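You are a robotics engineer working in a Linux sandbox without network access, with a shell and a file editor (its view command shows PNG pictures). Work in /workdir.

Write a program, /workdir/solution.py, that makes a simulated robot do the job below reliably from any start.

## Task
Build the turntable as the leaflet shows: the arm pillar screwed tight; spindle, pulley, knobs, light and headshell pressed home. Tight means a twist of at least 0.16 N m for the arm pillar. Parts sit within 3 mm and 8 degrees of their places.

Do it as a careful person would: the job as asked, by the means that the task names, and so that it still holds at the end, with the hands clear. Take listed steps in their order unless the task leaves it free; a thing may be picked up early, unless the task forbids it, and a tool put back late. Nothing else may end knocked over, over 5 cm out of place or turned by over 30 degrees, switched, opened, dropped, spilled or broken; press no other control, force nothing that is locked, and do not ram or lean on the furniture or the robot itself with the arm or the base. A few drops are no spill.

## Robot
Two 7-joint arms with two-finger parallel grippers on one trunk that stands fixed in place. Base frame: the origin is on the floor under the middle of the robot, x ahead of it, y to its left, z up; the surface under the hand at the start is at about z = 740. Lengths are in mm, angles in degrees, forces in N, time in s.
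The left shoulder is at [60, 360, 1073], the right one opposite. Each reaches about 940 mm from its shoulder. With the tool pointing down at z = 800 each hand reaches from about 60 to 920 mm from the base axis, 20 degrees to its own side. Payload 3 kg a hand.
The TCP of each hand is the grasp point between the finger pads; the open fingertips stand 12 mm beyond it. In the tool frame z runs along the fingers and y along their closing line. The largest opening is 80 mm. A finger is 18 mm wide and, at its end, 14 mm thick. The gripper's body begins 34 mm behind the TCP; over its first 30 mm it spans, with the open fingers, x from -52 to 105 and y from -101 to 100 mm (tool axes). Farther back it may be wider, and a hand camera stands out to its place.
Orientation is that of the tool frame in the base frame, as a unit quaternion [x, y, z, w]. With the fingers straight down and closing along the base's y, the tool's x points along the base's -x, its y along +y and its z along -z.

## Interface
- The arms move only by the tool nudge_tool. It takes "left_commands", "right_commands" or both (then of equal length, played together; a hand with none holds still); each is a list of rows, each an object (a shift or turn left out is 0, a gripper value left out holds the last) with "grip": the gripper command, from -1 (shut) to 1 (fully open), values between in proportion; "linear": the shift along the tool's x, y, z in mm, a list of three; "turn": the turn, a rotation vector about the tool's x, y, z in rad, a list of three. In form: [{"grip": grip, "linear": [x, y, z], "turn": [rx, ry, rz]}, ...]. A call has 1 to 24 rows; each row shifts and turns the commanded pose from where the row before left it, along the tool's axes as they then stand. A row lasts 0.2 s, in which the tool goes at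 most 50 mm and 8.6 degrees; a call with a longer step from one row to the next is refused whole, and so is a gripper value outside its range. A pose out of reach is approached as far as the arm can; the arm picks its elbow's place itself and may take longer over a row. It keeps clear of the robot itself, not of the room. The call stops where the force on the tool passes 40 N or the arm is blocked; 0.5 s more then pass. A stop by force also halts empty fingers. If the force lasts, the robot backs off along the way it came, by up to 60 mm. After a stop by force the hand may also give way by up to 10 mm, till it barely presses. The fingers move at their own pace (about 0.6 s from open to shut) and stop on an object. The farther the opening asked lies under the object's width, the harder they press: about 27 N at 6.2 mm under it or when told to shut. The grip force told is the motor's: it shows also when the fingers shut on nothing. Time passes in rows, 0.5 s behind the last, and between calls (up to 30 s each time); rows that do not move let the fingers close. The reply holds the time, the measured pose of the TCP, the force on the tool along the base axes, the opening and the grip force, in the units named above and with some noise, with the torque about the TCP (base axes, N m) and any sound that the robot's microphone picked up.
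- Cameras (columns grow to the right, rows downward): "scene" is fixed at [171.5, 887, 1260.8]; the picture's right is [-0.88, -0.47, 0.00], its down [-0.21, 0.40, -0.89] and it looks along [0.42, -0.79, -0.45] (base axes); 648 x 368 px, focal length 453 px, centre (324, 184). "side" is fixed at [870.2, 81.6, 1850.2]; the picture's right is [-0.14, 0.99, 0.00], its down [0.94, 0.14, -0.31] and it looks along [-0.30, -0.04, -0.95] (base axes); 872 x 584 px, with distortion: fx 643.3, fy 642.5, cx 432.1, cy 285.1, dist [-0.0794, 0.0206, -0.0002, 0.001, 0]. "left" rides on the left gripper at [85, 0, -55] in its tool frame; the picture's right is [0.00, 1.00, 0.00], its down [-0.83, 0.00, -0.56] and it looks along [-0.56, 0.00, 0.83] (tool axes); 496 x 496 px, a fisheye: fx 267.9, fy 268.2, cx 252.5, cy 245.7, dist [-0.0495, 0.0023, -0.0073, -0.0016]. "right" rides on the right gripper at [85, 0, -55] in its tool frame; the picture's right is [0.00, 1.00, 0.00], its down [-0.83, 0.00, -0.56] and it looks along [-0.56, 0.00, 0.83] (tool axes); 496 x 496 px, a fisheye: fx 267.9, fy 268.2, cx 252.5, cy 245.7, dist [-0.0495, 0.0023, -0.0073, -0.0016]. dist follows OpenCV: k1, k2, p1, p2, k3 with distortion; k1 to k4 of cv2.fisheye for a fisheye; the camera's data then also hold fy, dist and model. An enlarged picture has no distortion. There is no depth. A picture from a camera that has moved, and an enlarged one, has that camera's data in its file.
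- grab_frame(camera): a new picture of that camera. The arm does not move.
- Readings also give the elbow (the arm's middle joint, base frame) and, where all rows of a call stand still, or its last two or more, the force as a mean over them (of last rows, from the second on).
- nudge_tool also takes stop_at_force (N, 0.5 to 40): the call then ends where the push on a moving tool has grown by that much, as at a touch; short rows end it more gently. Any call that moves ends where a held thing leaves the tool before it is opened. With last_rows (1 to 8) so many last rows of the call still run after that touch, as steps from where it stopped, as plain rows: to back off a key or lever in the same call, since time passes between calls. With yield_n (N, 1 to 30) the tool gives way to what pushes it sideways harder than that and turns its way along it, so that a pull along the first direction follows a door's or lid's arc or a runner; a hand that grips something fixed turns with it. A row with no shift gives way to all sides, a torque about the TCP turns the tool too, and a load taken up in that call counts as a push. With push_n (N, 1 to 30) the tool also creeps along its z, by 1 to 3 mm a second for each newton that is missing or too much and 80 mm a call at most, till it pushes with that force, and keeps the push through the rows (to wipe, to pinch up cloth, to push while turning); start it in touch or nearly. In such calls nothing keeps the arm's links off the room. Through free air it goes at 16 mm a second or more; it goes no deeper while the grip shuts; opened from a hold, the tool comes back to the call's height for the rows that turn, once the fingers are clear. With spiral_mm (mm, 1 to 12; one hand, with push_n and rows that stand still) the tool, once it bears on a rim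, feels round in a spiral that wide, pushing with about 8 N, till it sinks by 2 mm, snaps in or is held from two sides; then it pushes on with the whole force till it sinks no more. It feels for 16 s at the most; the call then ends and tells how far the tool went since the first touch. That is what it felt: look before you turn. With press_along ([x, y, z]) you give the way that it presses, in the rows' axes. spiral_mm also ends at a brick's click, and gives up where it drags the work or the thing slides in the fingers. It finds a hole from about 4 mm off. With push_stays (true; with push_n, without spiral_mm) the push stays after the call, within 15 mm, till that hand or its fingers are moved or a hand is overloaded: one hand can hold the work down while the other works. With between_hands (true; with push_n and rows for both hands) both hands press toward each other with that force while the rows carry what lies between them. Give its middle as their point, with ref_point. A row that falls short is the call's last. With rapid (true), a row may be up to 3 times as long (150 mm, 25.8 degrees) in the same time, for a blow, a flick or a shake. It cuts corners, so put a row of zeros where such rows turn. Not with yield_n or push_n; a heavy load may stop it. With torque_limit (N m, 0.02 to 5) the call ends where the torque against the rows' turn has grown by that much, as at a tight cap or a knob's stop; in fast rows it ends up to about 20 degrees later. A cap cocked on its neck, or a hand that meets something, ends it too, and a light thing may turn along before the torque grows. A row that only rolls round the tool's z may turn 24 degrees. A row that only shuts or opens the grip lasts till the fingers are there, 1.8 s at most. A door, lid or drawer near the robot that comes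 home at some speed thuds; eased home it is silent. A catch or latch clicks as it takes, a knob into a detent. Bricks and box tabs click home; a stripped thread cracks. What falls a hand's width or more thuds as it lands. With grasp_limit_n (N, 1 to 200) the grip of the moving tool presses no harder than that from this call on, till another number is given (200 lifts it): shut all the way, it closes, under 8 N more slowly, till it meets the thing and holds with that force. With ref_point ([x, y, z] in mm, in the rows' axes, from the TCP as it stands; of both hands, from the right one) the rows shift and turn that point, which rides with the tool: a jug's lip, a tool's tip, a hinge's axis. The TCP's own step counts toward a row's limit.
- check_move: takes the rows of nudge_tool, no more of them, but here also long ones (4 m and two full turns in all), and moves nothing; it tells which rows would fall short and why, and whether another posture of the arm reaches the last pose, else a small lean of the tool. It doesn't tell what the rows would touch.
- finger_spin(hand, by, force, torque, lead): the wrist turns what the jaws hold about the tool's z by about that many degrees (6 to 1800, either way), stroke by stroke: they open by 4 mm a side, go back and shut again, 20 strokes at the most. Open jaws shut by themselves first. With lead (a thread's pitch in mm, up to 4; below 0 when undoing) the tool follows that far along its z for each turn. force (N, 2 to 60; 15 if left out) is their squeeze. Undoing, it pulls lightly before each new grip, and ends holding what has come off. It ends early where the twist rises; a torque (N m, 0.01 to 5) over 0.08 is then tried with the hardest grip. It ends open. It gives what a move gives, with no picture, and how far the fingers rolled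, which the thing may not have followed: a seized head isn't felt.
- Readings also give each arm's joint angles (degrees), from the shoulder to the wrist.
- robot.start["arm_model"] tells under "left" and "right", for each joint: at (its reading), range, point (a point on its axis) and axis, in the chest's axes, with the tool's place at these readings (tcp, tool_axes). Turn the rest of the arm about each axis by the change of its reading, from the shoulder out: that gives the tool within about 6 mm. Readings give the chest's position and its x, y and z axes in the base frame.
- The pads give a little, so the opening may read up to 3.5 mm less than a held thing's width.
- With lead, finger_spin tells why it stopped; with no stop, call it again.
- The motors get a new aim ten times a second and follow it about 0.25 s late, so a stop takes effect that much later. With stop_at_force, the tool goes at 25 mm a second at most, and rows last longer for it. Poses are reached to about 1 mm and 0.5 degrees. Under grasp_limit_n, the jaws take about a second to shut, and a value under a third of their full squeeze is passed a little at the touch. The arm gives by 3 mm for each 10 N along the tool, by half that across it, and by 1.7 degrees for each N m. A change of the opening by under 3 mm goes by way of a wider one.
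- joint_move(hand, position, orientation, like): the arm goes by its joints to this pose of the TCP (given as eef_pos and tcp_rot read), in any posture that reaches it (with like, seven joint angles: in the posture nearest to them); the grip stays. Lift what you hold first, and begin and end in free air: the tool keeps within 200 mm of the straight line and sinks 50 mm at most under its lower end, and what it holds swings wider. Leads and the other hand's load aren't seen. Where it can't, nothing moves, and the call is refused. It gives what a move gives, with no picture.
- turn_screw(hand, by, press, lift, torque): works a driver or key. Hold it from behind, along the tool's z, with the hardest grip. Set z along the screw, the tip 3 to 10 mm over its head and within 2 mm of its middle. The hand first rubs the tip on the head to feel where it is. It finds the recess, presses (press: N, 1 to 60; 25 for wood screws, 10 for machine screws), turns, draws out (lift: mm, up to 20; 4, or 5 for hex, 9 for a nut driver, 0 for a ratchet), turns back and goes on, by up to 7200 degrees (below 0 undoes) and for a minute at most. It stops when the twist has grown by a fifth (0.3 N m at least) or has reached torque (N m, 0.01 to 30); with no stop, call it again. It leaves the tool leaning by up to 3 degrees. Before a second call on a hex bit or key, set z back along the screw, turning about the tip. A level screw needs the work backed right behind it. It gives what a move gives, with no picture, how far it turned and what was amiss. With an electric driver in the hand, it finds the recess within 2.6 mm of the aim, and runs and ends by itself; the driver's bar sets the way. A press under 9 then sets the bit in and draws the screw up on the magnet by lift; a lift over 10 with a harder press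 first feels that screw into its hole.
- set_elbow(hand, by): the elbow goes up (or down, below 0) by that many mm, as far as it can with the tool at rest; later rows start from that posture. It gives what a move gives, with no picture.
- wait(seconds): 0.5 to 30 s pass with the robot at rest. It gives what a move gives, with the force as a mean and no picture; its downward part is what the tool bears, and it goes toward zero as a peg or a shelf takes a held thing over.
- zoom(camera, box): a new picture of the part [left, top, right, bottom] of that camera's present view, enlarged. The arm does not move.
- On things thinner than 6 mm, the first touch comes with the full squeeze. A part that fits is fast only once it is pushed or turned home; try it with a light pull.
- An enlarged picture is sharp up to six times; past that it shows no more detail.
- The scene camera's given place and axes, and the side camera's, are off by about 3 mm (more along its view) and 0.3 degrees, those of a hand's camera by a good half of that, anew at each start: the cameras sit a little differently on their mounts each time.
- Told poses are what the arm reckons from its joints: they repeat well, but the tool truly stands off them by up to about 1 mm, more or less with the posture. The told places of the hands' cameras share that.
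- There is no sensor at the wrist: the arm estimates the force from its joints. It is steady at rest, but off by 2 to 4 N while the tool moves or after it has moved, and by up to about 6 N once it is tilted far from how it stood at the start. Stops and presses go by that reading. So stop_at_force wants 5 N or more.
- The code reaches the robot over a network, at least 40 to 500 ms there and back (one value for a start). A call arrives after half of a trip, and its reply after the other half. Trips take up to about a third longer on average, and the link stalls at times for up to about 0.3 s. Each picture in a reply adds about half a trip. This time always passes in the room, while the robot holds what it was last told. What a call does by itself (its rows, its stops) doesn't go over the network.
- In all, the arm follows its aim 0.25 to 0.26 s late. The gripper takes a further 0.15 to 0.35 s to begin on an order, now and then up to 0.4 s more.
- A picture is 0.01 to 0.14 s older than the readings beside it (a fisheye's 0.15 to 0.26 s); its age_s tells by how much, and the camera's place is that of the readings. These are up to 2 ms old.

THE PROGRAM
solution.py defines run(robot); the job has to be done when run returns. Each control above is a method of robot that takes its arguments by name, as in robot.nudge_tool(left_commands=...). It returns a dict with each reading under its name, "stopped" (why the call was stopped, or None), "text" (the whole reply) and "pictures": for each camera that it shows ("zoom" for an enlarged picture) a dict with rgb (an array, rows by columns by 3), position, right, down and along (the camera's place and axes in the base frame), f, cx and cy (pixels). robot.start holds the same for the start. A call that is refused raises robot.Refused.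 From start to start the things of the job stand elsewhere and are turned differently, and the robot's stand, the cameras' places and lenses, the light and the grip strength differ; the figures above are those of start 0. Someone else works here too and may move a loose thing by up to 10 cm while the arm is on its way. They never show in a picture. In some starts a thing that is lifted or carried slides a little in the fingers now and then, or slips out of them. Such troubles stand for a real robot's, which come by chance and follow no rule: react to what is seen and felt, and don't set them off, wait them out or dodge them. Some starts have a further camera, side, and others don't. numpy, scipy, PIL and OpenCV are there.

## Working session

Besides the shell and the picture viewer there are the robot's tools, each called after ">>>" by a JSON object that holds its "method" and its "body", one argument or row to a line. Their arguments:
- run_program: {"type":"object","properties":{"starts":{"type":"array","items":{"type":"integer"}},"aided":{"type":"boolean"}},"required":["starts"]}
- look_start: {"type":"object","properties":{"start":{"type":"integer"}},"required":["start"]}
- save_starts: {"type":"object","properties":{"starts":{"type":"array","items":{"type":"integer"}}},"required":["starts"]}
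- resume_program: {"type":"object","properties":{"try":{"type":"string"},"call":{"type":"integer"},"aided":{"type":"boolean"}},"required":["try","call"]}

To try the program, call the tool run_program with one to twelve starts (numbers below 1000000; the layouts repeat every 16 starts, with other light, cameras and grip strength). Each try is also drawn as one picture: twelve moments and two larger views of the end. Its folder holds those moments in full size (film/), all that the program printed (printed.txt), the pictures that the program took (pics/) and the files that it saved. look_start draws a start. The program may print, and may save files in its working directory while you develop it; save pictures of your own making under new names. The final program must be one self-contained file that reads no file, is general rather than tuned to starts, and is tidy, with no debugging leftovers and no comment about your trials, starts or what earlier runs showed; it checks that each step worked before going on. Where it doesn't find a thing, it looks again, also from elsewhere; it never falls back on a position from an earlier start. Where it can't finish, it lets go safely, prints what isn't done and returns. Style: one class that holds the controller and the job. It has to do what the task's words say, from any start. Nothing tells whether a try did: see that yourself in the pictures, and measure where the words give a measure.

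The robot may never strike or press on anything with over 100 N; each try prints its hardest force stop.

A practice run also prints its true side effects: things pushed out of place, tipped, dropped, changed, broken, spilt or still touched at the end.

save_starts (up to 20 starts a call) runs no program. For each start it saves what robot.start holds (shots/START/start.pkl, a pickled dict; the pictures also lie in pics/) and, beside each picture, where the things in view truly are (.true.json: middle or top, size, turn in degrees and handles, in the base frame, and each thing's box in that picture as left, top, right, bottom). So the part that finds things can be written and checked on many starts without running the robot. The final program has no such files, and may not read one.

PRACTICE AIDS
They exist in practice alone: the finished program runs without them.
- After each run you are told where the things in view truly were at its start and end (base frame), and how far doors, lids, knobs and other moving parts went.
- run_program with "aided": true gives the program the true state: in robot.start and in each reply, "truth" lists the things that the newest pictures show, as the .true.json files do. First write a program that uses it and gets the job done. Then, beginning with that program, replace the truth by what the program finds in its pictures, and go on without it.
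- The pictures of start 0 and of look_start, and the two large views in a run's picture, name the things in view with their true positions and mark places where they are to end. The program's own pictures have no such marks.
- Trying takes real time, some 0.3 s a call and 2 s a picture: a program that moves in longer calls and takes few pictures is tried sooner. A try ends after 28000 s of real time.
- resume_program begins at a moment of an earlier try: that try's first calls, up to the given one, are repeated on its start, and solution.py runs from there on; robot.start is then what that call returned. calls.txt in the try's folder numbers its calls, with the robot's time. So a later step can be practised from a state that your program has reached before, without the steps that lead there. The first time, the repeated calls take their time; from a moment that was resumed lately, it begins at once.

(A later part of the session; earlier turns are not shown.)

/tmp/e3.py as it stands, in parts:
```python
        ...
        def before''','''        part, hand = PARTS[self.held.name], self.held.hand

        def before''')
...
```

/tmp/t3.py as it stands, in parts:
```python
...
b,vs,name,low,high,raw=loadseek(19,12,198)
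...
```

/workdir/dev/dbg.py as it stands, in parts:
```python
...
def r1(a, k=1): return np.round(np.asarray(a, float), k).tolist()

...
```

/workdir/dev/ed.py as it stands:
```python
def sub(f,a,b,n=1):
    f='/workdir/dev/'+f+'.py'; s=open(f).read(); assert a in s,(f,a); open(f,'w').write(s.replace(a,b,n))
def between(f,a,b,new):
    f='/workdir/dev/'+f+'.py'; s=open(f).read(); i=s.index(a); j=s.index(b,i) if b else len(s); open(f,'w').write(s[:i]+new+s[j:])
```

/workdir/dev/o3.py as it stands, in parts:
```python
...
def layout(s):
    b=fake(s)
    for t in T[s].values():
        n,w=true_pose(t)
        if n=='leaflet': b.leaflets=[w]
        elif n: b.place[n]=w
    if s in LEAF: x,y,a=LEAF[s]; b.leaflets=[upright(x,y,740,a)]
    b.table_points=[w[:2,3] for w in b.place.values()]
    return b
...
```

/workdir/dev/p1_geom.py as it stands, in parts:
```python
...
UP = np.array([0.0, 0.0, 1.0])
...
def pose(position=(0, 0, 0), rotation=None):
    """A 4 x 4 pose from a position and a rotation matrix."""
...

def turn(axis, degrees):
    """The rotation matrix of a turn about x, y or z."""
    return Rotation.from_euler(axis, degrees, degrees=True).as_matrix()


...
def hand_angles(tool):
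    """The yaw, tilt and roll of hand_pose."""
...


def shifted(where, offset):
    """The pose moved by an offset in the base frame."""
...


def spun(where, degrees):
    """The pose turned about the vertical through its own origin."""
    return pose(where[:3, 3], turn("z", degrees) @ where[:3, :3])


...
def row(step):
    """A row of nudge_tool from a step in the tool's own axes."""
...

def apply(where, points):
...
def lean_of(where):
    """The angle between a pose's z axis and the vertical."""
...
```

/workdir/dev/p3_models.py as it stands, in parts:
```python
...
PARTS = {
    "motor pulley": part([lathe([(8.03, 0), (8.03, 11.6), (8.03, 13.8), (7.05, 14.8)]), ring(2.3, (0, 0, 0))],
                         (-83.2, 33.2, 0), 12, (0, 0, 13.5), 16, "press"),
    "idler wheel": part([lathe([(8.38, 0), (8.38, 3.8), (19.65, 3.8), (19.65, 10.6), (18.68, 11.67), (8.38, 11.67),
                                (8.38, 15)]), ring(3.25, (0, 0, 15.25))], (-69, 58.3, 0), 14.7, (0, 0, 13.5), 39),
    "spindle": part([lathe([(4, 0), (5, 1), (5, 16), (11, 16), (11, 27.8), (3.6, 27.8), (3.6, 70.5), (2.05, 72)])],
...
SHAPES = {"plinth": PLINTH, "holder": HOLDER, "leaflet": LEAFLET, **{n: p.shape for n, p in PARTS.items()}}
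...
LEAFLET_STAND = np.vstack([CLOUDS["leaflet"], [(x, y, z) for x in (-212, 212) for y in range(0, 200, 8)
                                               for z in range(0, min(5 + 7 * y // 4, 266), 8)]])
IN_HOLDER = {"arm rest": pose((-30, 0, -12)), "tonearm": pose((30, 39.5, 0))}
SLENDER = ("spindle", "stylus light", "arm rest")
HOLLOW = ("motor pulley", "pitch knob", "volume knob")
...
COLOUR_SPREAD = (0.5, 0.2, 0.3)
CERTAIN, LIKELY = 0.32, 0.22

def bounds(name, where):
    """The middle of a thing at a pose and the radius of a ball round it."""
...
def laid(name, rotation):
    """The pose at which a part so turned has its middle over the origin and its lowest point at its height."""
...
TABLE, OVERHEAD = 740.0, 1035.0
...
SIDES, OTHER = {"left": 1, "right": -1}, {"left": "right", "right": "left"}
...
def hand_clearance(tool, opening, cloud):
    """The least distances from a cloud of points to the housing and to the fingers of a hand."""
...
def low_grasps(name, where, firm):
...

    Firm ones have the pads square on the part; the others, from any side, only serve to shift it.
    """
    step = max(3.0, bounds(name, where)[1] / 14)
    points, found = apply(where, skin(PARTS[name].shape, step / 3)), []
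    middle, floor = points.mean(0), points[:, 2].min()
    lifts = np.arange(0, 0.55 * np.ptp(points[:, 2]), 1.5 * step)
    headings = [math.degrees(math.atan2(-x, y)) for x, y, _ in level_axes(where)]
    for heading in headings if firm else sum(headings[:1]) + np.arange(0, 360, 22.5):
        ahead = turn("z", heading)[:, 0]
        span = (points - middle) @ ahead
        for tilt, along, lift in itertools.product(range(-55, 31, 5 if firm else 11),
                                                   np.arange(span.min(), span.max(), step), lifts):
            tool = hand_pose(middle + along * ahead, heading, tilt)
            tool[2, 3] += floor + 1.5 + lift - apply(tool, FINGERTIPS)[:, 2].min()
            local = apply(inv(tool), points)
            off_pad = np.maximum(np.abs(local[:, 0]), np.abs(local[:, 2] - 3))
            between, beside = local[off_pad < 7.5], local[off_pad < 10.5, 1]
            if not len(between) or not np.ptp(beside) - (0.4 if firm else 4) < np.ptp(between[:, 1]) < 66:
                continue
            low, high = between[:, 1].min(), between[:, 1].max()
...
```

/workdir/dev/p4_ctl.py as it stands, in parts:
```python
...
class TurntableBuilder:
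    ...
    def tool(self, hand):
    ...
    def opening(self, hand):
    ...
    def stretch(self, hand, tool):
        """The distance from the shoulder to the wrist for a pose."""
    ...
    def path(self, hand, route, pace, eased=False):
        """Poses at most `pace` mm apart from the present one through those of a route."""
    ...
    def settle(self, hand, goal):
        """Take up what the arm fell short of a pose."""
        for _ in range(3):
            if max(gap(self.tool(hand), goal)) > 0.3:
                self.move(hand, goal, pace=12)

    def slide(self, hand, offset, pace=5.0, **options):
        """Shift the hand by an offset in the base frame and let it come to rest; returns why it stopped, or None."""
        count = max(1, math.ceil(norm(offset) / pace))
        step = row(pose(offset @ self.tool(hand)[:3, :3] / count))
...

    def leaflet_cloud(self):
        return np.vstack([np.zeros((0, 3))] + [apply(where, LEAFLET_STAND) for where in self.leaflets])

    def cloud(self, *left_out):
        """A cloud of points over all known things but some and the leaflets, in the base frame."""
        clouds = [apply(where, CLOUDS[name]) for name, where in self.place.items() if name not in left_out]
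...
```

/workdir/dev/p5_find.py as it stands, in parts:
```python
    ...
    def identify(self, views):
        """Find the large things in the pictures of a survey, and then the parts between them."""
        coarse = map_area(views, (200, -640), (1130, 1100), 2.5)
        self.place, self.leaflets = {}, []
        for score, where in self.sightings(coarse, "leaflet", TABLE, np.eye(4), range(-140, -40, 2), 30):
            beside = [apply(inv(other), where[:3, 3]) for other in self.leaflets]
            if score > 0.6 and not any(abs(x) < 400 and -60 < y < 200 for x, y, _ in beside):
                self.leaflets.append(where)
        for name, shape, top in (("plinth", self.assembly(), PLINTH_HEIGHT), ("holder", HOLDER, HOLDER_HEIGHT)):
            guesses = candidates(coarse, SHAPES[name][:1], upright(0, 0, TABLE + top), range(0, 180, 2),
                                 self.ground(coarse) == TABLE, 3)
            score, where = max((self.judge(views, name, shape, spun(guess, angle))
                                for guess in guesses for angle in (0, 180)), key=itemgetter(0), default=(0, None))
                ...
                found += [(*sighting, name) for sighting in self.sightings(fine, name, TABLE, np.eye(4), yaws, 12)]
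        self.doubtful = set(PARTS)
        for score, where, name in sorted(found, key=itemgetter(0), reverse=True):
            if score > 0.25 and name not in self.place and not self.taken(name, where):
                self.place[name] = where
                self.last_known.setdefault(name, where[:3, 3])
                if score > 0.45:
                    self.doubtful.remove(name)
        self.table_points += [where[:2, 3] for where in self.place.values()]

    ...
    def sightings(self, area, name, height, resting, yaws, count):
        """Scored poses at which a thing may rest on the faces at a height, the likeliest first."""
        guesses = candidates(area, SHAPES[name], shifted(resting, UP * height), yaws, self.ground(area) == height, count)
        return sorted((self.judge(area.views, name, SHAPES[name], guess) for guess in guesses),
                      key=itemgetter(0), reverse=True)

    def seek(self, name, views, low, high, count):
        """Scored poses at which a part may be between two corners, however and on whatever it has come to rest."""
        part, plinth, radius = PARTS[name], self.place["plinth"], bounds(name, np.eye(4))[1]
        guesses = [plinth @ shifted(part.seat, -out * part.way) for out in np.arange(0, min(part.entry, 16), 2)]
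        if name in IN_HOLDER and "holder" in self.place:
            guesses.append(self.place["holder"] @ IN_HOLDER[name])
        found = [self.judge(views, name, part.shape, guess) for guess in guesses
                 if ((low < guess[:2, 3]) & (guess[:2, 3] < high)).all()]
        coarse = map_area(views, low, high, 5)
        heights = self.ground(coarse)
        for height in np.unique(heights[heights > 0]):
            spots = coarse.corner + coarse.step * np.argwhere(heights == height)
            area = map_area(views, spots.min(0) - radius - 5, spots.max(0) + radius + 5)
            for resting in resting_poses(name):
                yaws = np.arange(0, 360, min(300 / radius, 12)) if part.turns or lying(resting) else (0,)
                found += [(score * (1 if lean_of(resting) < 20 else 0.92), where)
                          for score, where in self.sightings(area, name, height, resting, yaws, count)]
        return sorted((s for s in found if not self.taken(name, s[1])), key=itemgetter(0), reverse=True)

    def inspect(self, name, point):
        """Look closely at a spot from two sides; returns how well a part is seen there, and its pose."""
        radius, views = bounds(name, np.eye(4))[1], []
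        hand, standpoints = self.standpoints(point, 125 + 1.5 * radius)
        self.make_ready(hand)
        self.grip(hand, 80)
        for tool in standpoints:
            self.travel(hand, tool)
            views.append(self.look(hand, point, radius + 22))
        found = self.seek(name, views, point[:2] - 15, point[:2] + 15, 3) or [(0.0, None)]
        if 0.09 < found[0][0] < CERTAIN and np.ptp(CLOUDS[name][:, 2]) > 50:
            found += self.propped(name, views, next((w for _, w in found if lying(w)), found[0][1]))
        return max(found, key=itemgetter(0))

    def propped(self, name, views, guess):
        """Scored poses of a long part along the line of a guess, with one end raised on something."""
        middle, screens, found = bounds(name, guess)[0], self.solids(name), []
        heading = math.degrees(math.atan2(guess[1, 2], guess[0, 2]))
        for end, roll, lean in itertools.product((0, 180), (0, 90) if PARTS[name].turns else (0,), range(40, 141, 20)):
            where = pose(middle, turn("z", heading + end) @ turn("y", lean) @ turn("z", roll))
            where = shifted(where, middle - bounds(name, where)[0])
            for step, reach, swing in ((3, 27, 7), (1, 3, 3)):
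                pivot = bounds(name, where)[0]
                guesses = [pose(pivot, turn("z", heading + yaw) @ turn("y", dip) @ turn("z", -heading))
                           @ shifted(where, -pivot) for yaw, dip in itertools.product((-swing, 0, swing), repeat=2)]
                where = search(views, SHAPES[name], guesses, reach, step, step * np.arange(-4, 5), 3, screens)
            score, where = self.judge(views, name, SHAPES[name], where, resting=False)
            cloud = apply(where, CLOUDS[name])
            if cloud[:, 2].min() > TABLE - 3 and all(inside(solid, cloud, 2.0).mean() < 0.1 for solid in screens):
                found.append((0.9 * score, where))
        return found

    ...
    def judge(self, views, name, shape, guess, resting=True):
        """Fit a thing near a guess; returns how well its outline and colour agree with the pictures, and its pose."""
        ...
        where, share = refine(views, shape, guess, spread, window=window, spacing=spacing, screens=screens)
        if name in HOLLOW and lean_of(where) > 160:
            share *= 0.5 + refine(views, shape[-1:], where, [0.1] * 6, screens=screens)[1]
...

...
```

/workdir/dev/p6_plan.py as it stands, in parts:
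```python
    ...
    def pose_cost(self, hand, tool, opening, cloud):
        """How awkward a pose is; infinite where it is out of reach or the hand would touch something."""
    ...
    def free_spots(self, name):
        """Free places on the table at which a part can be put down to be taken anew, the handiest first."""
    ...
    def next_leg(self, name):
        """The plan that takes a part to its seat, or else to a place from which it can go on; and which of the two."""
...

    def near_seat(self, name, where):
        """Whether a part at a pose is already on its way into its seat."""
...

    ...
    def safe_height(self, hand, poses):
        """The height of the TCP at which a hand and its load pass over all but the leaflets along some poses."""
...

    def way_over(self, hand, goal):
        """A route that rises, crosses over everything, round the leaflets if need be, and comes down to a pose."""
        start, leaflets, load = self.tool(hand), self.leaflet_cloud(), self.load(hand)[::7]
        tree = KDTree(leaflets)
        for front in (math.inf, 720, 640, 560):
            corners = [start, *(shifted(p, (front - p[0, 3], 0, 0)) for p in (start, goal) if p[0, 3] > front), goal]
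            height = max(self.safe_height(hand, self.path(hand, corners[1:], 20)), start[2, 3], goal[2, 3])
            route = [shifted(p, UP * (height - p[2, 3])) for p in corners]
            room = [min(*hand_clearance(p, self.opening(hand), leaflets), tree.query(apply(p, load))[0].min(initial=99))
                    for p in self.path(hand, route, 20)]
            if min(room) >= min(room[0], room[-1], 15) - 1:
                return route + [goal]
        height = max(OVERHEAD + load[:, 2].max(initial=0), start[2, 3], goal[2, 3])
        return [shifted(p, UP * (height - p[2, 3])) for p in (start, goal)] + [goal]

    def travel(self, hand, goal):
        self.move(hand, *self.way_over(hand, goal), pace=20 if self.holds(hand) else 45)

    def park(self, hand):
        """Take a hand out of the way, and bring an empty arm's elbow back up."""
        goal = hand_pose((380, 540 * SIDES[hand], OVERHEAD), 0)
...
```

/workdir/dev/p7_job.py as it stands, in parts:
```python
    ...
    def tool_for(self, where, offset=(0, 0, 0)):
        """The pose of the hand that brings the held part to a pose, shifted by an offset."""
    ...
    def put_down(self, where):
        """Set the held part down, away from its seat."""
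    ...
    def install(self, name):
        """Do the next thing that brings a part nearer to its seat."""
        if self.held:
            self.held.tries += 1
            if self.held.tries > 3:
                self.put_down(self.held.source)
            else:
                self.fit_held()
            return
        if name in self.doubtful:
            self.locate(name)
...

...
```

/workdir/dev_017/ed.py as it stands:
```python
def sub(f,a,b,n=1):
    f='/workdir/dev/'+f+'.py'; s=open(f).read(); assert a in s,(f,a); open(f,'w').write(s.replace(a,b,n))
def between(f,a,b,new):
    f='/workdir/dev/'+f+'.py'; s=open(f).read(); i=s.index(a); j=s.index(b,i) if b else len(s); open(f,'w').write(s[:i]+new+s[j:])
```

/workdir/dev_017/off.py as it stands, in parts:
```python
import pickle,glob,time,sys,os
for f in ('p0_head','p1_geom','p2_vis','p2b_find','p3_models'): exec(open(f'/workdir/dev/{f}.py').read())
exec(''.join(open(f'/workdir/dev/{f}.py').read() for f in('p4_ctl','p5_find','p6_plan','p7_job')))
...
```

View /workdir/pics/m1.png

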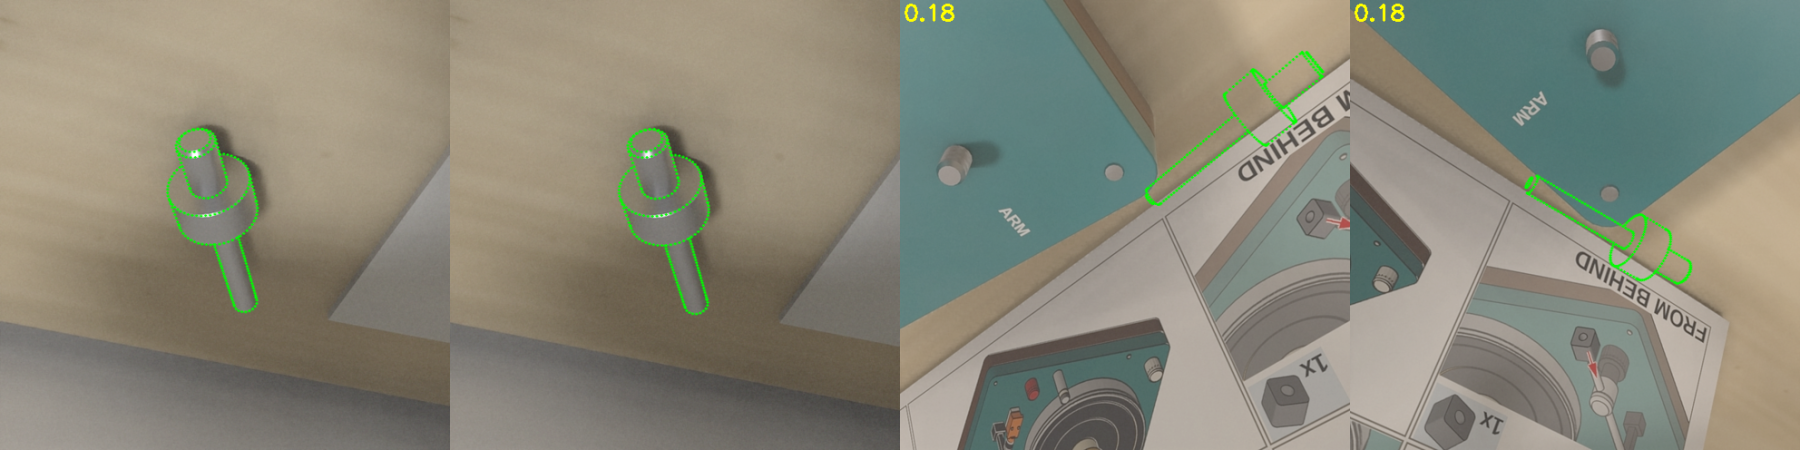

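```bash
cd /workdir && python3 fm.py 19:5 4 450 143 145 147 148; sed -n 630,636p runs/019_start5/calls.txt | cut -c1-250; sed -n '/^#681 /,$p' runs/019_start5/log.txt | sed 's/\.0\b//g' | cut -c1-150 | sed -n 3,14p; grep -B3 -A3 SPIRAL runs/019_start2/log.txt | grep -E "held|near|advance" | sed 's/\.0\b//g' | cut -c1-200
```

```text
630 978.1 s nudge_tool
631 978.9 s nudge_tool
632 979.0 s zoom
633 981.1 s nudge_tool
634 982.3 s nudge_tool
635 988.9 s nudge_tool
636 991.8 s nudge_tool
#681   0s lean 0 -> 0 width 22 open 32
#681   plan left cost 8.6 final True [-26, 10, 0] [-75, 10, -0] [0, 0, 15.4] [617, -216, 740] [697, 200, 821]
#687   f149 counterweight: 0.83 at [618.6, -218.6, 740.2] d [0.2, 0, -0] rot [-0, -0, 1.1] err [-0.4, -1.6, 0.2] tilt 90
#687   f150 counterweight: 0.84 at [618.6, -218.8, 739.9] d [0.2, -0.2, -0.3] rot [-0.4, 1, 0.9] err [-0.4, -1.8, -0.1] tilt 90
#689   f151 counterweight: 0.65 at [618.9, -219, 740.2] d [0.3, -0.4, 0] rot [-0, 0, 0.3] err [-0.1, -2, 0.2] tilt 90
#689   f152 counterweight: 0.71 at [617.8, -218.6, 741.6] d [-0.8, 0, 1.5] rot [0.1, 0, -0.1] err [-1.2, -1.6, 1.6] tilt 90
#697   f153 counterweight: 0.93 at [618.7, -218.5, 740.4] d [-1.2, 0.5, 0.2] rot [0.1, 0.1, -0.5] err [-0.3, -1.5, 0.4] tilt 90
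#697   f154 counterweight: 0.94 at [618.3, -218.3, 740.8] d [-1.6, 0.8, 0.6] rot [0.4, 0.8, -0.4] err [-0.7, -1.3, 0.8] tilt 90
#699   f155 held counterweight: 0.90 at [618.4, -217.9, 741] d [0.9, 0.1, 0.1] rot [0, 0, 0.1] err [-0.6, -0.9, 1] tilt 90
#699 INSTALL counterweight held=True sim 1093 real 1533
#703   f156 plinth wide: 0.73 at [622.4, 89.9, 784.1] d [-0.8, -0.5, -0] rot [-0, 0, -0.1] err [-0.6, -2.1, 0.1] tilt 0
#703   f157 plinth near: 0.55 at [622.4, 89.7, 784.1] d [0, -0.2, 0] rot [0, -0, 0] err [-0.6, -2.3, 0.1] tilt 0
#113   f23 held idler wheel: 0.64 at [614.3, 14.9, 839.8] d [-0.1, -0, 0.4] rot [0.2, 0.8, -0] err [0.3, 2.9, 1.8] tilt 1
#127   advance 19.5:0 18.4:1 16.9:0 15.4:-0 14:-0 13.8:3 13.5:6 12.9:9 12.8:1 grip 38.9 24.5
#128   nudge_tool stopped=stopped in row 2 (left hand): it sank and bears again, or is held from two sides; the commanded pose is now the measured one heard=None  [38.9, 80]
#133   advance 1:0 0.9:4 0.9:6 0.9:8 0.9:4 grip 38.9 24.9
#136 INSTALL spindle held=False sim 221 real 383
#158   f34 held spindle: 0.47 at [592.1, 68.6, 818.2] d [0.1, 0.1, 4.8] rot [-0, 8.3, 0] err [3.1, 2.6, -5.8] tilt 4
#176   advance 20.7:0 19:0 18:-0 16.2:1 14.6:2 13.4:2 11.8:2 10:6 10:10 9.9:12 9.8:15 9.8:16 9.8:5 grip 6.7 25
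#177   nudge_tool stopped=stopped in row 2 (right hand): it sank and bears again, or is held from two sides; the commanded pose is now the measured one heard=None  [49, 6.7]
#187   advance -0.1:0 -0.1:2 -0.1:6 -0.2:8 -1.1:10 -1.5:12 -2.3:13 -4.4:12 -5.3:12 -5.4:5 grip 6.7 25.5
#377   f89 held arm rest: 0.58 at [456.8, 107.4, 825.2] d [0.3, -0.1, 0.1] rot [0.1, 1.7, -0] err [1.8, 3.4, -1.8] tilt 0
#391   advance 17.2:0 15.6:1 14.7:1 13.1:2 11.1:2 10.6:4 10.4:6 10.2:8 10.2:5 grip 7.5 26.1
#392   nudge_tool stopped=stopped in row 2 (right hand): it sank and bears again, or is held from two sides; the commanded pose is now the measured one heard=None  [29, 7.5]
#397   advance -1:0 -1.1:2 -1.1:6 -1.1:9 -1.1:3 grip 7.5 25.1
#400 INSTALL platter held=False sim 716 real 994
#519   f122 held tonearm: 0.64 at [477.7, 29.5, 878] d [0.4, 0, -1.4] rot [-0.1, 0.7, 0.1] err [1.4, 2.9, 3] tilt 92
#534   advance 23.4:0 21.6:-0 20.6:-1 18.4:-0 17.3:-1 16.5:1 15.9:4 15.1:5 14.7:7 14.7:3 grip 22 25.4
#535   nudge_tool stopped=stopped in row 2 (right hand): it sank and bears again, or is held from two sides; the commanded pose is now the measured one heard=None  [47.3, 22]
#539   advance -0.9:0 -1:3 -1:7 -1:3 grip 22 24.7
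#542   f123 seated tonearm: 0.83 at [448.6, 31.8, 818] d [0.2, 1, 1] rot [0.3, 0.2, -0.2] err [1.8, 0.2, -0] tilt 90
#542 INSTALL headshell held=False sim 935 real 1304
```

View /workdir/pics/m1.png

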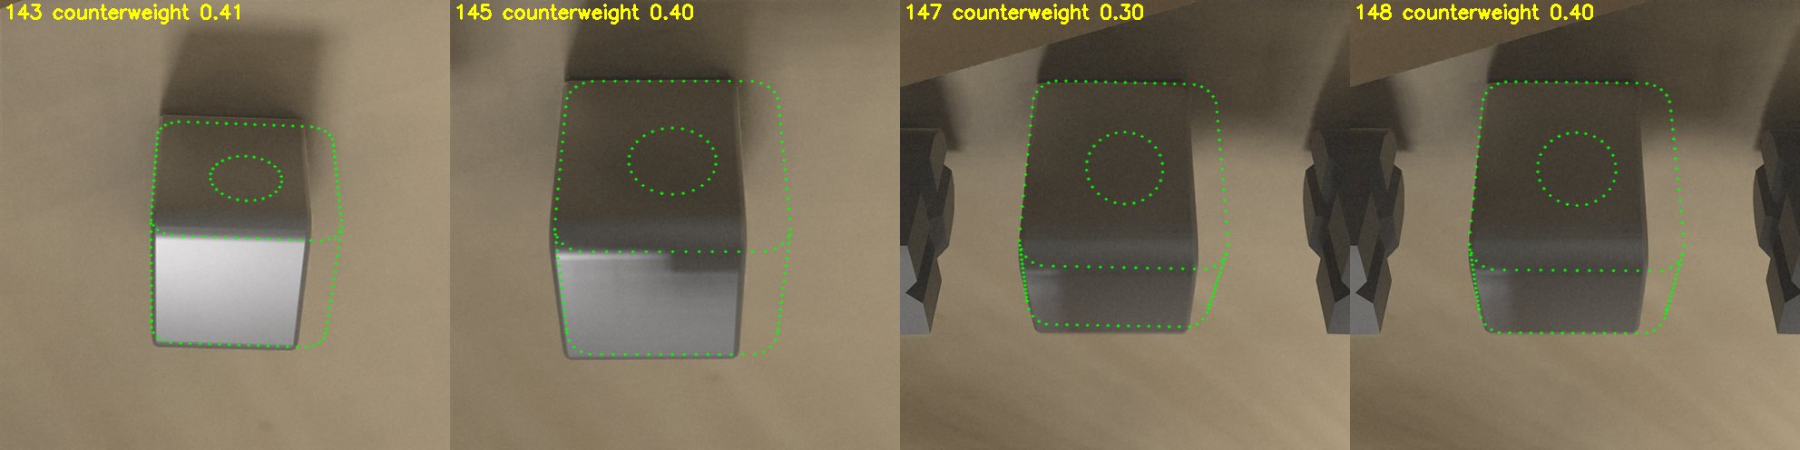

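```bash
cd /workdir && cat > /tmp/e1.py <<'EOF'
exec(open('/workdir/dev/ed.py').read())
sub('p1_geom','''def spun(where, degrees):
    """The pose turned about the vertical through its own origin."""
    return pose(where[:3, 3], turn("z", degrees) @ where[:3, :3])
''','''def swung(where, pivot, rotation):
    """The pose turned about a point."""
    return pose(pivot, rotation) @ shifted(where, -pivot)


def spun(where, degrees):
    """The pose turned about the vertical through its own origin."""
    return swung(where, where[:3, 3], turn("z", degrees))
''')
sub('p5_find','''                pivot = bounds(name, where)[0]
                guesses = [pose(pivot, turn("z", heading + yaw) @ turn("y", dip) @ turn("z", -heading))
                           @ shifted(where, -pivot) for yaw, dip in itertools.product((-swing, 0, swing), repeat=2)]
''','''                guesses = [swung(where, bounds(name, where)[0], turn("zyz", (-heading, dip, heading + yaw)))
                           for yaw, dip in itertools.product((-swing, 0, swing), repeat=2)]
''')
sub('p1_geom','''def turn(axis, degrees):
    """The rotation matrix of a turn about x, y or z."""
    return Rotation.from_euler(axis, degrees''','''def turn(axes, degrees):
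    """The rotation matrix of a turn about x, y or z, or of several in a row."""
    return Rotation.from_euler(axes, degrees''')
sub('p5_find','found.append((0.9 * score, where))','found.append((0.75 * score, where))')
sub('p3_models','CERTAIN, LIKELY = 0.32, 0.22','CERTAIN, LIKELY = 0.4, 0.27')
sub('p5_find','if 0.09 < found[0][0] < CERTAIN','if 0.13 < found[0][0] < CERTAIN')
sub('p5_find','''        if name in HOLLOW and lean_of(where) > 160:''','''        if name == "arm rest":
            share /= ARM_REST_EDGES
        if name in HOLLOW and lean_of(where) > 160:''')
sub('p3_models','CERTAIN, LIKELY = 0.4, 0.27\n','''ARM_REST_EDGES = 0.7  # The other edges of the arm rest are black on black.
CERTAIN, LIKELY = 0.4, 0.27
''')
between('p5_find','        return sorted((self.judge(area.views','    def seek(','''        found = sorted((self.judge(area.views, name, SHAPES[name], g) for g in guesses), key=itemgetter(0), reverse=True)
        if name in PARTS and len(yaws) > 1:
            found += [self.judge(area.views, name, SHAPES[name], swung(where, bounds(name, where)[0], turn("z", angle)))
                      for _, where in found[:2] for angle in (90, 180, 270)]
        return found

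''')
sub('p5_find','"""Scored poses at which a thing may rest on the faces at a height, the likeliest first."""','"""Scored poses at which a thing may rest on the faces at a height."""')
sub('p5_find','''        self.place, self.leaflets = {}, []
''','''        before, self.place, self.leaflets = self.place, {}, []
''')
sub('p5_find','''        self.table_points += [''','''        for name in before.keys() & PARTS.keys() - self.place.keys():
            self.place[name] = before[name]
        self.table_points += [''')
sub('p4_ctl','''    def leaflet_cloud(self):
        return np.vstack([np.zeros((0, 3))] + [apply(where, LEAFLET_STAND) for where in self.leaflets])
''','''    def leaflet_cloud(self):
        """A cloud of points over the leaflets and the wall behind them."""
        cloud = np.vstack([np.zeros((0, 3))] + [apply(where, LEAFLET_STAND) for where in self.leaflets])
        return np.vstack([cloud, WALL + (cloud[:, 0].max(initial=1010) + 8, 0, 0)])
''')
sub('p3_models','''IN_HOLDER =''','''WALL = np.array(list(itertools.product([0], range(-700, 900, 12), range(740, 1200, 12))))
IN_HOLDER =''')
sub('p3_models','np.arange(0, 360, 22.5)','np.arange(0, 360, 10)')
sub('p3_models','np.arange(span.min(), span.max(), step), lifts):','np.arange(span.min(), span.max(), step * (1 if firm else 2)), lifts):')
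between('p6_plan','    def way_over(','    def travel(','''    def way_over(self, hand, goal):
        """A route that rises, crosses over everything and comes down to a pose.

        It bends toward the robot where it would meet a leaflet or go out of reach.
        """
        start, leaflets, load = self.tool(hand), self.leaflet_cloud(), self.load(hand)[::7]
        tree, farthest = KDTree(leaflets), max(self.stretch(hand, start), self.stretch(hand, goal), 712) + 3
        for front in (math.inf, 720, 640, 560, 480, 400):
            corners = [start, *(shifted(p, (front - p[0, 3], 0, 0)) for p in (start, goal) if p[0, 3] > front), goal]
            height = max(self.safe_height(hand, self.path(hand, corners[1:], 20)), start[2, 3], goal[2, 3])
            route = [shifted(p, UP * (height - p[2, 3])) for p in corners]
            poses = self.path(hand, route, 20)
            room = [min(*hand_clearance(p, self.opening(hand), leaflets), tree.query(apply(p, load))[0].min(initial=99))
                    for p in poses]
            if min(room) >= min(room[0], room[-1], 15) - 1 and max(self.stretch(hand, p) for p in poses) < farthest:
                return route + [goal]
        height = max(OVERHEAD + load[:, 2].max(initial=0), start[2, 3], goal[2, 3])
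        return [shifted(p, UP * (height - p[2, 3])) for p in (start, goal)] + [goal]

''')
sub('p6_plan','''    def near_seat(''','''    def resting_place(self):
        """Where the held part can best be set down again."""
        held, cloud = self.held, np.vstack([self.cloud(), self.leaflet_cloud()])
        turned = laid(held.name, held.source[:3, :3])
        spots = [spun(spot, yaw) @ turned for spot in self.free_spots(held.name) for yaw in range(0, 360, 30)]
        return min([held.source] + spots, key=lambda spot: 3 * (spot is not held.source)
                   + self.pose_cost(held.hand, self.tool_for(spot), held.opening, cloud))

    def near_seat(''')
sub('p7_job','self.put_down(self.held.source)','self.put_down(self.resting_place())',2)
sub('p7_job','''        try:
            if self.held:
                self.put_down(self.resting_place())
            for hand in SIDES:
                self.park(hand)
        except Setback as setback:
            print(f"Setback: {setback}.")
''','''        for _ in range(3):
            with contextlib.suppress(Setback):
                if self.held:
                    self.put_down(self.resting_place())
                for hand in SIDES:
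                    self.park(hand)
''')
EOF
python3 /tmp/e1.py; sed -i 's/    b.table_points=\[w/    b.leaflets.append(upright(813,820,740,-90)); b.table_points=[w/' dev/o3.py
cat >> /tmp/t3.py <<'EOF'
t=time.time(); p,final=b.next_leg(name); print(time.time()-t,p.cost,final,p.cost<1e9 and (p.hand,r1(hand_angles(p.source@p.grasp.take),0),r1(hand_angles(p.target@p.grasp.hold),0),r1(p.target[:3,3],0)))
EOF
(python3 /tmp/t3.py 2>&1 | tail -1; timeout 400 python3 dev/o3.py 0 1 2 3 4 5 6 7) > /tmp/a.txt 2>&1 & timeout 550 python3 dev/o3.py 8 9 10 11 12 13 14 15 > /tmp/b.txt 2>&1; wait; cat /tmp/a.txt /tmp/b.txt | sed 's/\.0\b//g'
```

```text
9.600462436676025 inf True False
0 10s 2 record weight r c23 t30 y50 w-9 o14 s713
1 2s 1 
2 1s 2 
3 2s 2 
4 3s 2 spindle r c58 t-50 y-174 w-108 o14 s715
5 6s 1 idler wheel l c15 t20 y18 w59 o14 s714; arm pillar r c1 t-0 y26 w26 o14 s672 relay [380, -240]
6 12s 2 volume knob l c45 t30 y-62 w-28 o36 s712; headshell r c3 t-0 y32 w18 o14 s447 relay [460, -300]
7 3s 2 
8 2s 2 
9 6s 2 record weight r c67 t-55 y-134 w152 o14 s716
10 2s 2 
11 2s 2 
12 13s 2 spindle r c18 t20 y50 w-5 o14 s715; arm pillar r c24 t-25 y26 w22 o14 s506 relay [660, 260]; record weight r c14 t20 y2 w46 o14 s714; counterweight r c11 t15 y-1 w51 o14 s497
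13 2s 1 spindle r c18 t25 y-6 w67 o14 s716; volume knob l c18 t25 y-6 w38 o14 s716
14 2s 2 
15 3s 1 
```

```bash
cd /workdir && cat build.sh && wc -l dev/p*.py dev/dbg.py && cat dev/p0_head.py dev/p4_ctl.py
```

```text
#!/bin/bash
cd /workdir; cat dev/p0_head.py dev/p1_geom.py dev/p2_vis.py dev/p2b_find.py dev/p3_models.py dev/p4_ctl.py dev/p5_find.py dev/p6_plan.py dev/p7_job.py "$@" > solution.py; python3 -c "
import solution"
    15 dev/p0_head.py
   214 dev/p1_geom.py
   140 dev/p2_vis.py
    84 dev/p2b_find.py
   238 dev/p3_models.py
   215 dev/p4_ctl.py
   248 dev/p5_find.py
   193 dev/p5_old.py
   189 dev/p6_plan.py
   210 dev/p7_job.py
     4 dev/p8_run.py
    24 dev/plinth_ba.py
    17 dev/prof.py
    24 dev/prof2.py
    93 dev/dbg.py
  1908 total
import contextlib
import functools
import itertools
import math
import re
from operator import itemgetter
from types import SimpleNamespace as Data

import cv2
import numpy as np
from numpy.linalg import inv, norm
from scipy.ndimage import minimum_filter1d
from scipy.spatial import KDTree
from scipy.spatial.transform import Rotation



# ---------------------------------------------------------------- the robot and the job

class Setback(Exception):
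    """A step did not go as planned."""


class Missing(Setback):
    """A thing is not where it was believed to be."""


class TurntableBuilder:
    """Drives both arms and builds the turntable."""

    def __init__(self, robot):
        self.robot = robot
        self.state = dict(robot.start)
        self.lens = {hand: robot.start["pictures"][hand] for hand in SIDES}
        self.posture = {hand: robot.start[hand + "_joint angles"] for hand in SIDES}
        chest = pose(robot.start["chest position"], np.transpose(robot.start["chest axes"]))
        self.shoulder = {hand: apply(chest, robot.start["arm_model"][hand]["point"][1]) for hand in SIDES}
        self.camera_error = {hand: np.zeros(3) for hand in SIDES}
        self.place = {}
        self.leaflets = []
        self.table_points = []
        self.surveys = 0
        self.views = []
        self.doubtful = set()
        self.last_known = {}
        self.awkward = []
        self.fitted = []
        self.held = None
        self.latched = False

    # ------------------------------------------------------------ readings and motion

    def call(self, control, **arguments):
        """Use a control of the robot, and keep its readings and what was heard."""
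        try:
            reply = getattr(self.robot, control)(**arguments)
        except self.robot.Refused as refusal:
            raise Setback(f"{control} was refused: {refusal}") from None
        self.state.update(reply)
        for sound in re.findall("snap|pop", str(reply.get("heard"))):
            self.latched = sound == "snap"
        return reply

    def tool(self, hand):
        return pose(self.state[hand + "_eef_pos"], Rotation.from_quat(self.state[hand + "_tcp_rot"]).as_matrix())

    def opening(self, hand):
        return self.state[hand + "_grip_width"]

    def force(self, hand):
        return np.array(self.state[hand + "_ft_force"], float)

    def wrist_turn(self, hand, tool):
        """The last joint's angle for a pose, counted from the middle of its range."""
        x, y, _ = (self.shoulder[hand] - tool[:3, 3]) @ tool[:3, :3]
        return wrap(SIDES[hand] * math.degrees(math.atan2(y, x)) + 45)

    def stretch(self, hand, tool):
        """The distance from the shoulder to the wrist for a pose."""
        x, y, z = (self.shoulder[hand] - tool[:3, 3]) @ tool[:3, :3]
        return math.hypot(math.hypot(x, y) - 88, z + 207)

    def askew(self, hand):
        """Whether an arm's elbow has swung out."""
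        return abs(self.state[hand + "_joint angles"][2]) > 30

    def coordinates(self, hand, tool):
        """Position and angles of a pose, with the yaw unwrapped to the span that the wrist can sweep."""
        x, y, _ = tool[:3, 3] - self.shoulder[hand]
        about = math.degrees(math.atan2(y, x)) + SIDES[hand] * (self.wrist_turn(hand, tool) - 45)
        yaw, tilt, roll = hand_angles(tool)
        return np.r_[tool[:3, 3], about + wrap(yaw - about), tilt, roll]

    def path(self, hand, route, pace, eased=False):
        """Poses at most `pace` mm apart from the present one through those of a route."""
        poses = [self.tool(hand)]
        for goal in route:
            start, end = self.coordinates(hand, poses[-1]), self.coordinates(hand, goal)
            need = max(norm((end - start)[:3]) / pace, norm((end - start)[3:]) / np.clip(pace / 3, 2, 8), 1e-3)
            weights = np.ones(math.ceil(need))
            if eased and need > 1:
                weights = np.r_[0.3, 0.7, weights[1:], 0.7, 0.3]
            for x, y, z, *angles in start + np.outer(np.cumsum(weights) / weights.sum(), end - start):
                poses.append(hand_pose((x, y, z), *angles))
        return poses

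    def nudge(self, hand, rows, **options):
        """Play some rows; returns why they were stopped, or None. A part that leaves the hand is a setback."""
        stopped = None
        for first in range(0, len(rows), 24):
            stopped = self.call("nudge_tool", **{hand + "_commands": rows[first:first + 24]}, **options)["stopped"]
            if self.holds(hand) and not self.fills(hand, self.held.width):
                self.last_known[self.held.name] = self.in_hand()[:3, 3]
                lost, self.held = self.held, None
                self.grip(hand, lost.opening)
                raise Missing(f"the {lost.name} has slipped from the {hand} hand")
            if stopped:
                break
        return stopped

    def move(self, hand, *route, pace=45.0, **options):
        """Move through free air."""
        poses = self.path(hand, route, pace, eased=True)
        stopped = self.nudge(hand, [row(inv(a) @ b) for a, b in zip(poses, poses[1:])], **options)
        if stopped or max(gap(self.tool(hand), route[-1])) > 5:
            self.awkward.append(route[-1])
            raise Setback(f"the {hand} hand did not get where it should: {stopped or 'it fell short'}")

    def settle(self, hand, goal):
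        """Take up what the arm fell short of a pose."""
        for _ in range(3):
            if max(gap(self.tool(hand), goal)) > 0.3:
                self.move(hand, goal, pace=12)

    def slide(self, hand, offset, pace=5.0, **options):
        """Shift the hand by an offset in the base frame and let it come to rest; returns why it stopped, or None."""
        count = max(1, math.ceil(norm(offset) / pace))
        step = row(pose(offset @ self.tool(hand)[:3, :3] / count))
        return self.nudge(hand, [step] * count + [{}, {}], **options)

    def grip(self, hand, opening):
        self.nudge(hand, [{"grip": float(np.clip(opening / 40 - 1, -1, 1))}])

    def holds(self, hand):
        return self.held is not None and self.held.hand == hand

    def fills(self, hand, width):
        """Whether the opening of a hand is that of a grasp on something of a width."""
        return -4 < self.opening(hand) - width < 2.5

    def load(self, hand):
        """A cloud of points over what a hand holds, in the tool frame."""
        return apply(self.held.pose, CLOUDS[self.held.name]) if self.holds(hand) else np.zeros((0, 3))

    def in_hand(self):
        """The pose of the held part in the base frame."""
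        return self.tool(self.held.hand) @ self.held.pose

    # ------------------------------------------------------------ what is known of the table

    def solids(self, *left_out):
        """The solids of all known things but some, in the base frame."""
        return [s for name, where in self.place.items() if name not in left_out for s in moved(SHAPES[name], where)]

    def leaflet_cloud(self):
        """A cloud of points over the leaflets and the wall behind them."""
        cloud = np.vstack([np.zeros((0, 3))] + [apply(where, LEAFLET_STAND) for where in self.leaflets])
        return np.vstack([cloud, WALL + (cloud[:, 0].max(initial=1010) + 8, 0, 0)])

    def cloud(self, *left_out):
        """A cloud of points over all known things but some and the leaflets, in the base frame."""
        clouds = [apply(where, CLOUDS[name]) for name, where in self.place.items() if name not in left_out]
        return np.vstack([np.zeros((0, 3))] + clouds)

    def assembly(self):
        """The plinth with all that is fitted, in the plinth's frame."""
        return PLINTH + [s for name in self.fitted for s in moved(PARTS[name].shape, PARTS[name].seat)]

    def set_plinth(self, where):
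        self.place["plinth"] = where
        for name in self.fitted:
            self.place[name] = where @ PARTS[name].seat

    # ------------------------------------------------------------ seeing

    def look(self, hand, point, radius):
        """An enlarged picture from a hand's camera of a ball round a point."""
        lens = self.lens[hand]
        local = CAMERA_AXES @ (apply(inv(self.tool(hand)), point) - CAMERA_AT)
        angle = math.atan2(norm(local[:2]), local[2])
        bent = angle * np.polyval([*lens["dist"][::-1], 1], angle ** 2)
        middle = np.array([lens["cx"], lens["cy"]]) + lens["f"] * bent * unit(local[:2])
        half = max(30.0, lens["f"] * math.atan2(radius, norm(local)))
        size = np.array(lens["rgb"].shape[1::-1])
        middle = np.clip(middle, 20, size - 20)
        corners = np.r_[np.maximum(middle - half, 0), np.minimum(middle + half, size)]
        picture = self.call("zoom", camera=hand, box=[int(c) for c in corners])["pictures"]["zoom"]
        axes = np.array([picture["right"], picture["down"], picture["along"]])
        rotation = Rotation.from_matrix(axes.T @ CAMERA_AXES).as_matrix()
        tool = pose(picture["position"] - rotation @ CAMERA_AT, rotation)
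        return Data(rgb=picture["rgb"], eye=apply(tool, CAMERA_AT + self.camera_error[hand]), axes=axes,
                    focal=picture["f"], centre=np.array([picture["cx"], picture["cy"]]), tensor=None, tool=tool,
                    screens=moved(fingers(self.opening(hand)) + [PALM], tool))

    def look_at(self, hand, name, where, margin):
        middle, radius = bounds(name, where)
        return self.look(hand, middle, radius + margin)

    def look_past(self, hand, point, radius):
        """A picture in which the held part counts as something in the way."""
        view = self.look(hand, point, radius)
        if self.holds(hand):
            view.screens += moved(SHAPES[self.held.name], self.in_hand())
        return view

    def fit(self, label, views, shape, start, spread, **options):
        return refine(views, shape, start, spread, **options)

    def calibrate(self, hand):
        """Find how the hand's camera truly sits, from where it sees its own pads."""
        self.grip(hand, 40)
        self.nudge(hand, [{}])
        view = self.look(hand, self.tool(hand)[:3, 3], 38)
        view.screens = []
        pads = pad_edges(self.opening(hand))
        seen = search([view], pads, [view.tool], 4.5, 0.5, np.arange(-5, 5.1, 0.5))
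        seen, share = self.fit("pads", [view], pads, seen, (3, 3, 3, 0.01, 0.01, 0.01), prior=view.tool)
        if share > 0.6:
            self.camera_error[hand] = -apply(inv(view.tool), seen[:3, 3])
        self.grip(hand, 80)
```

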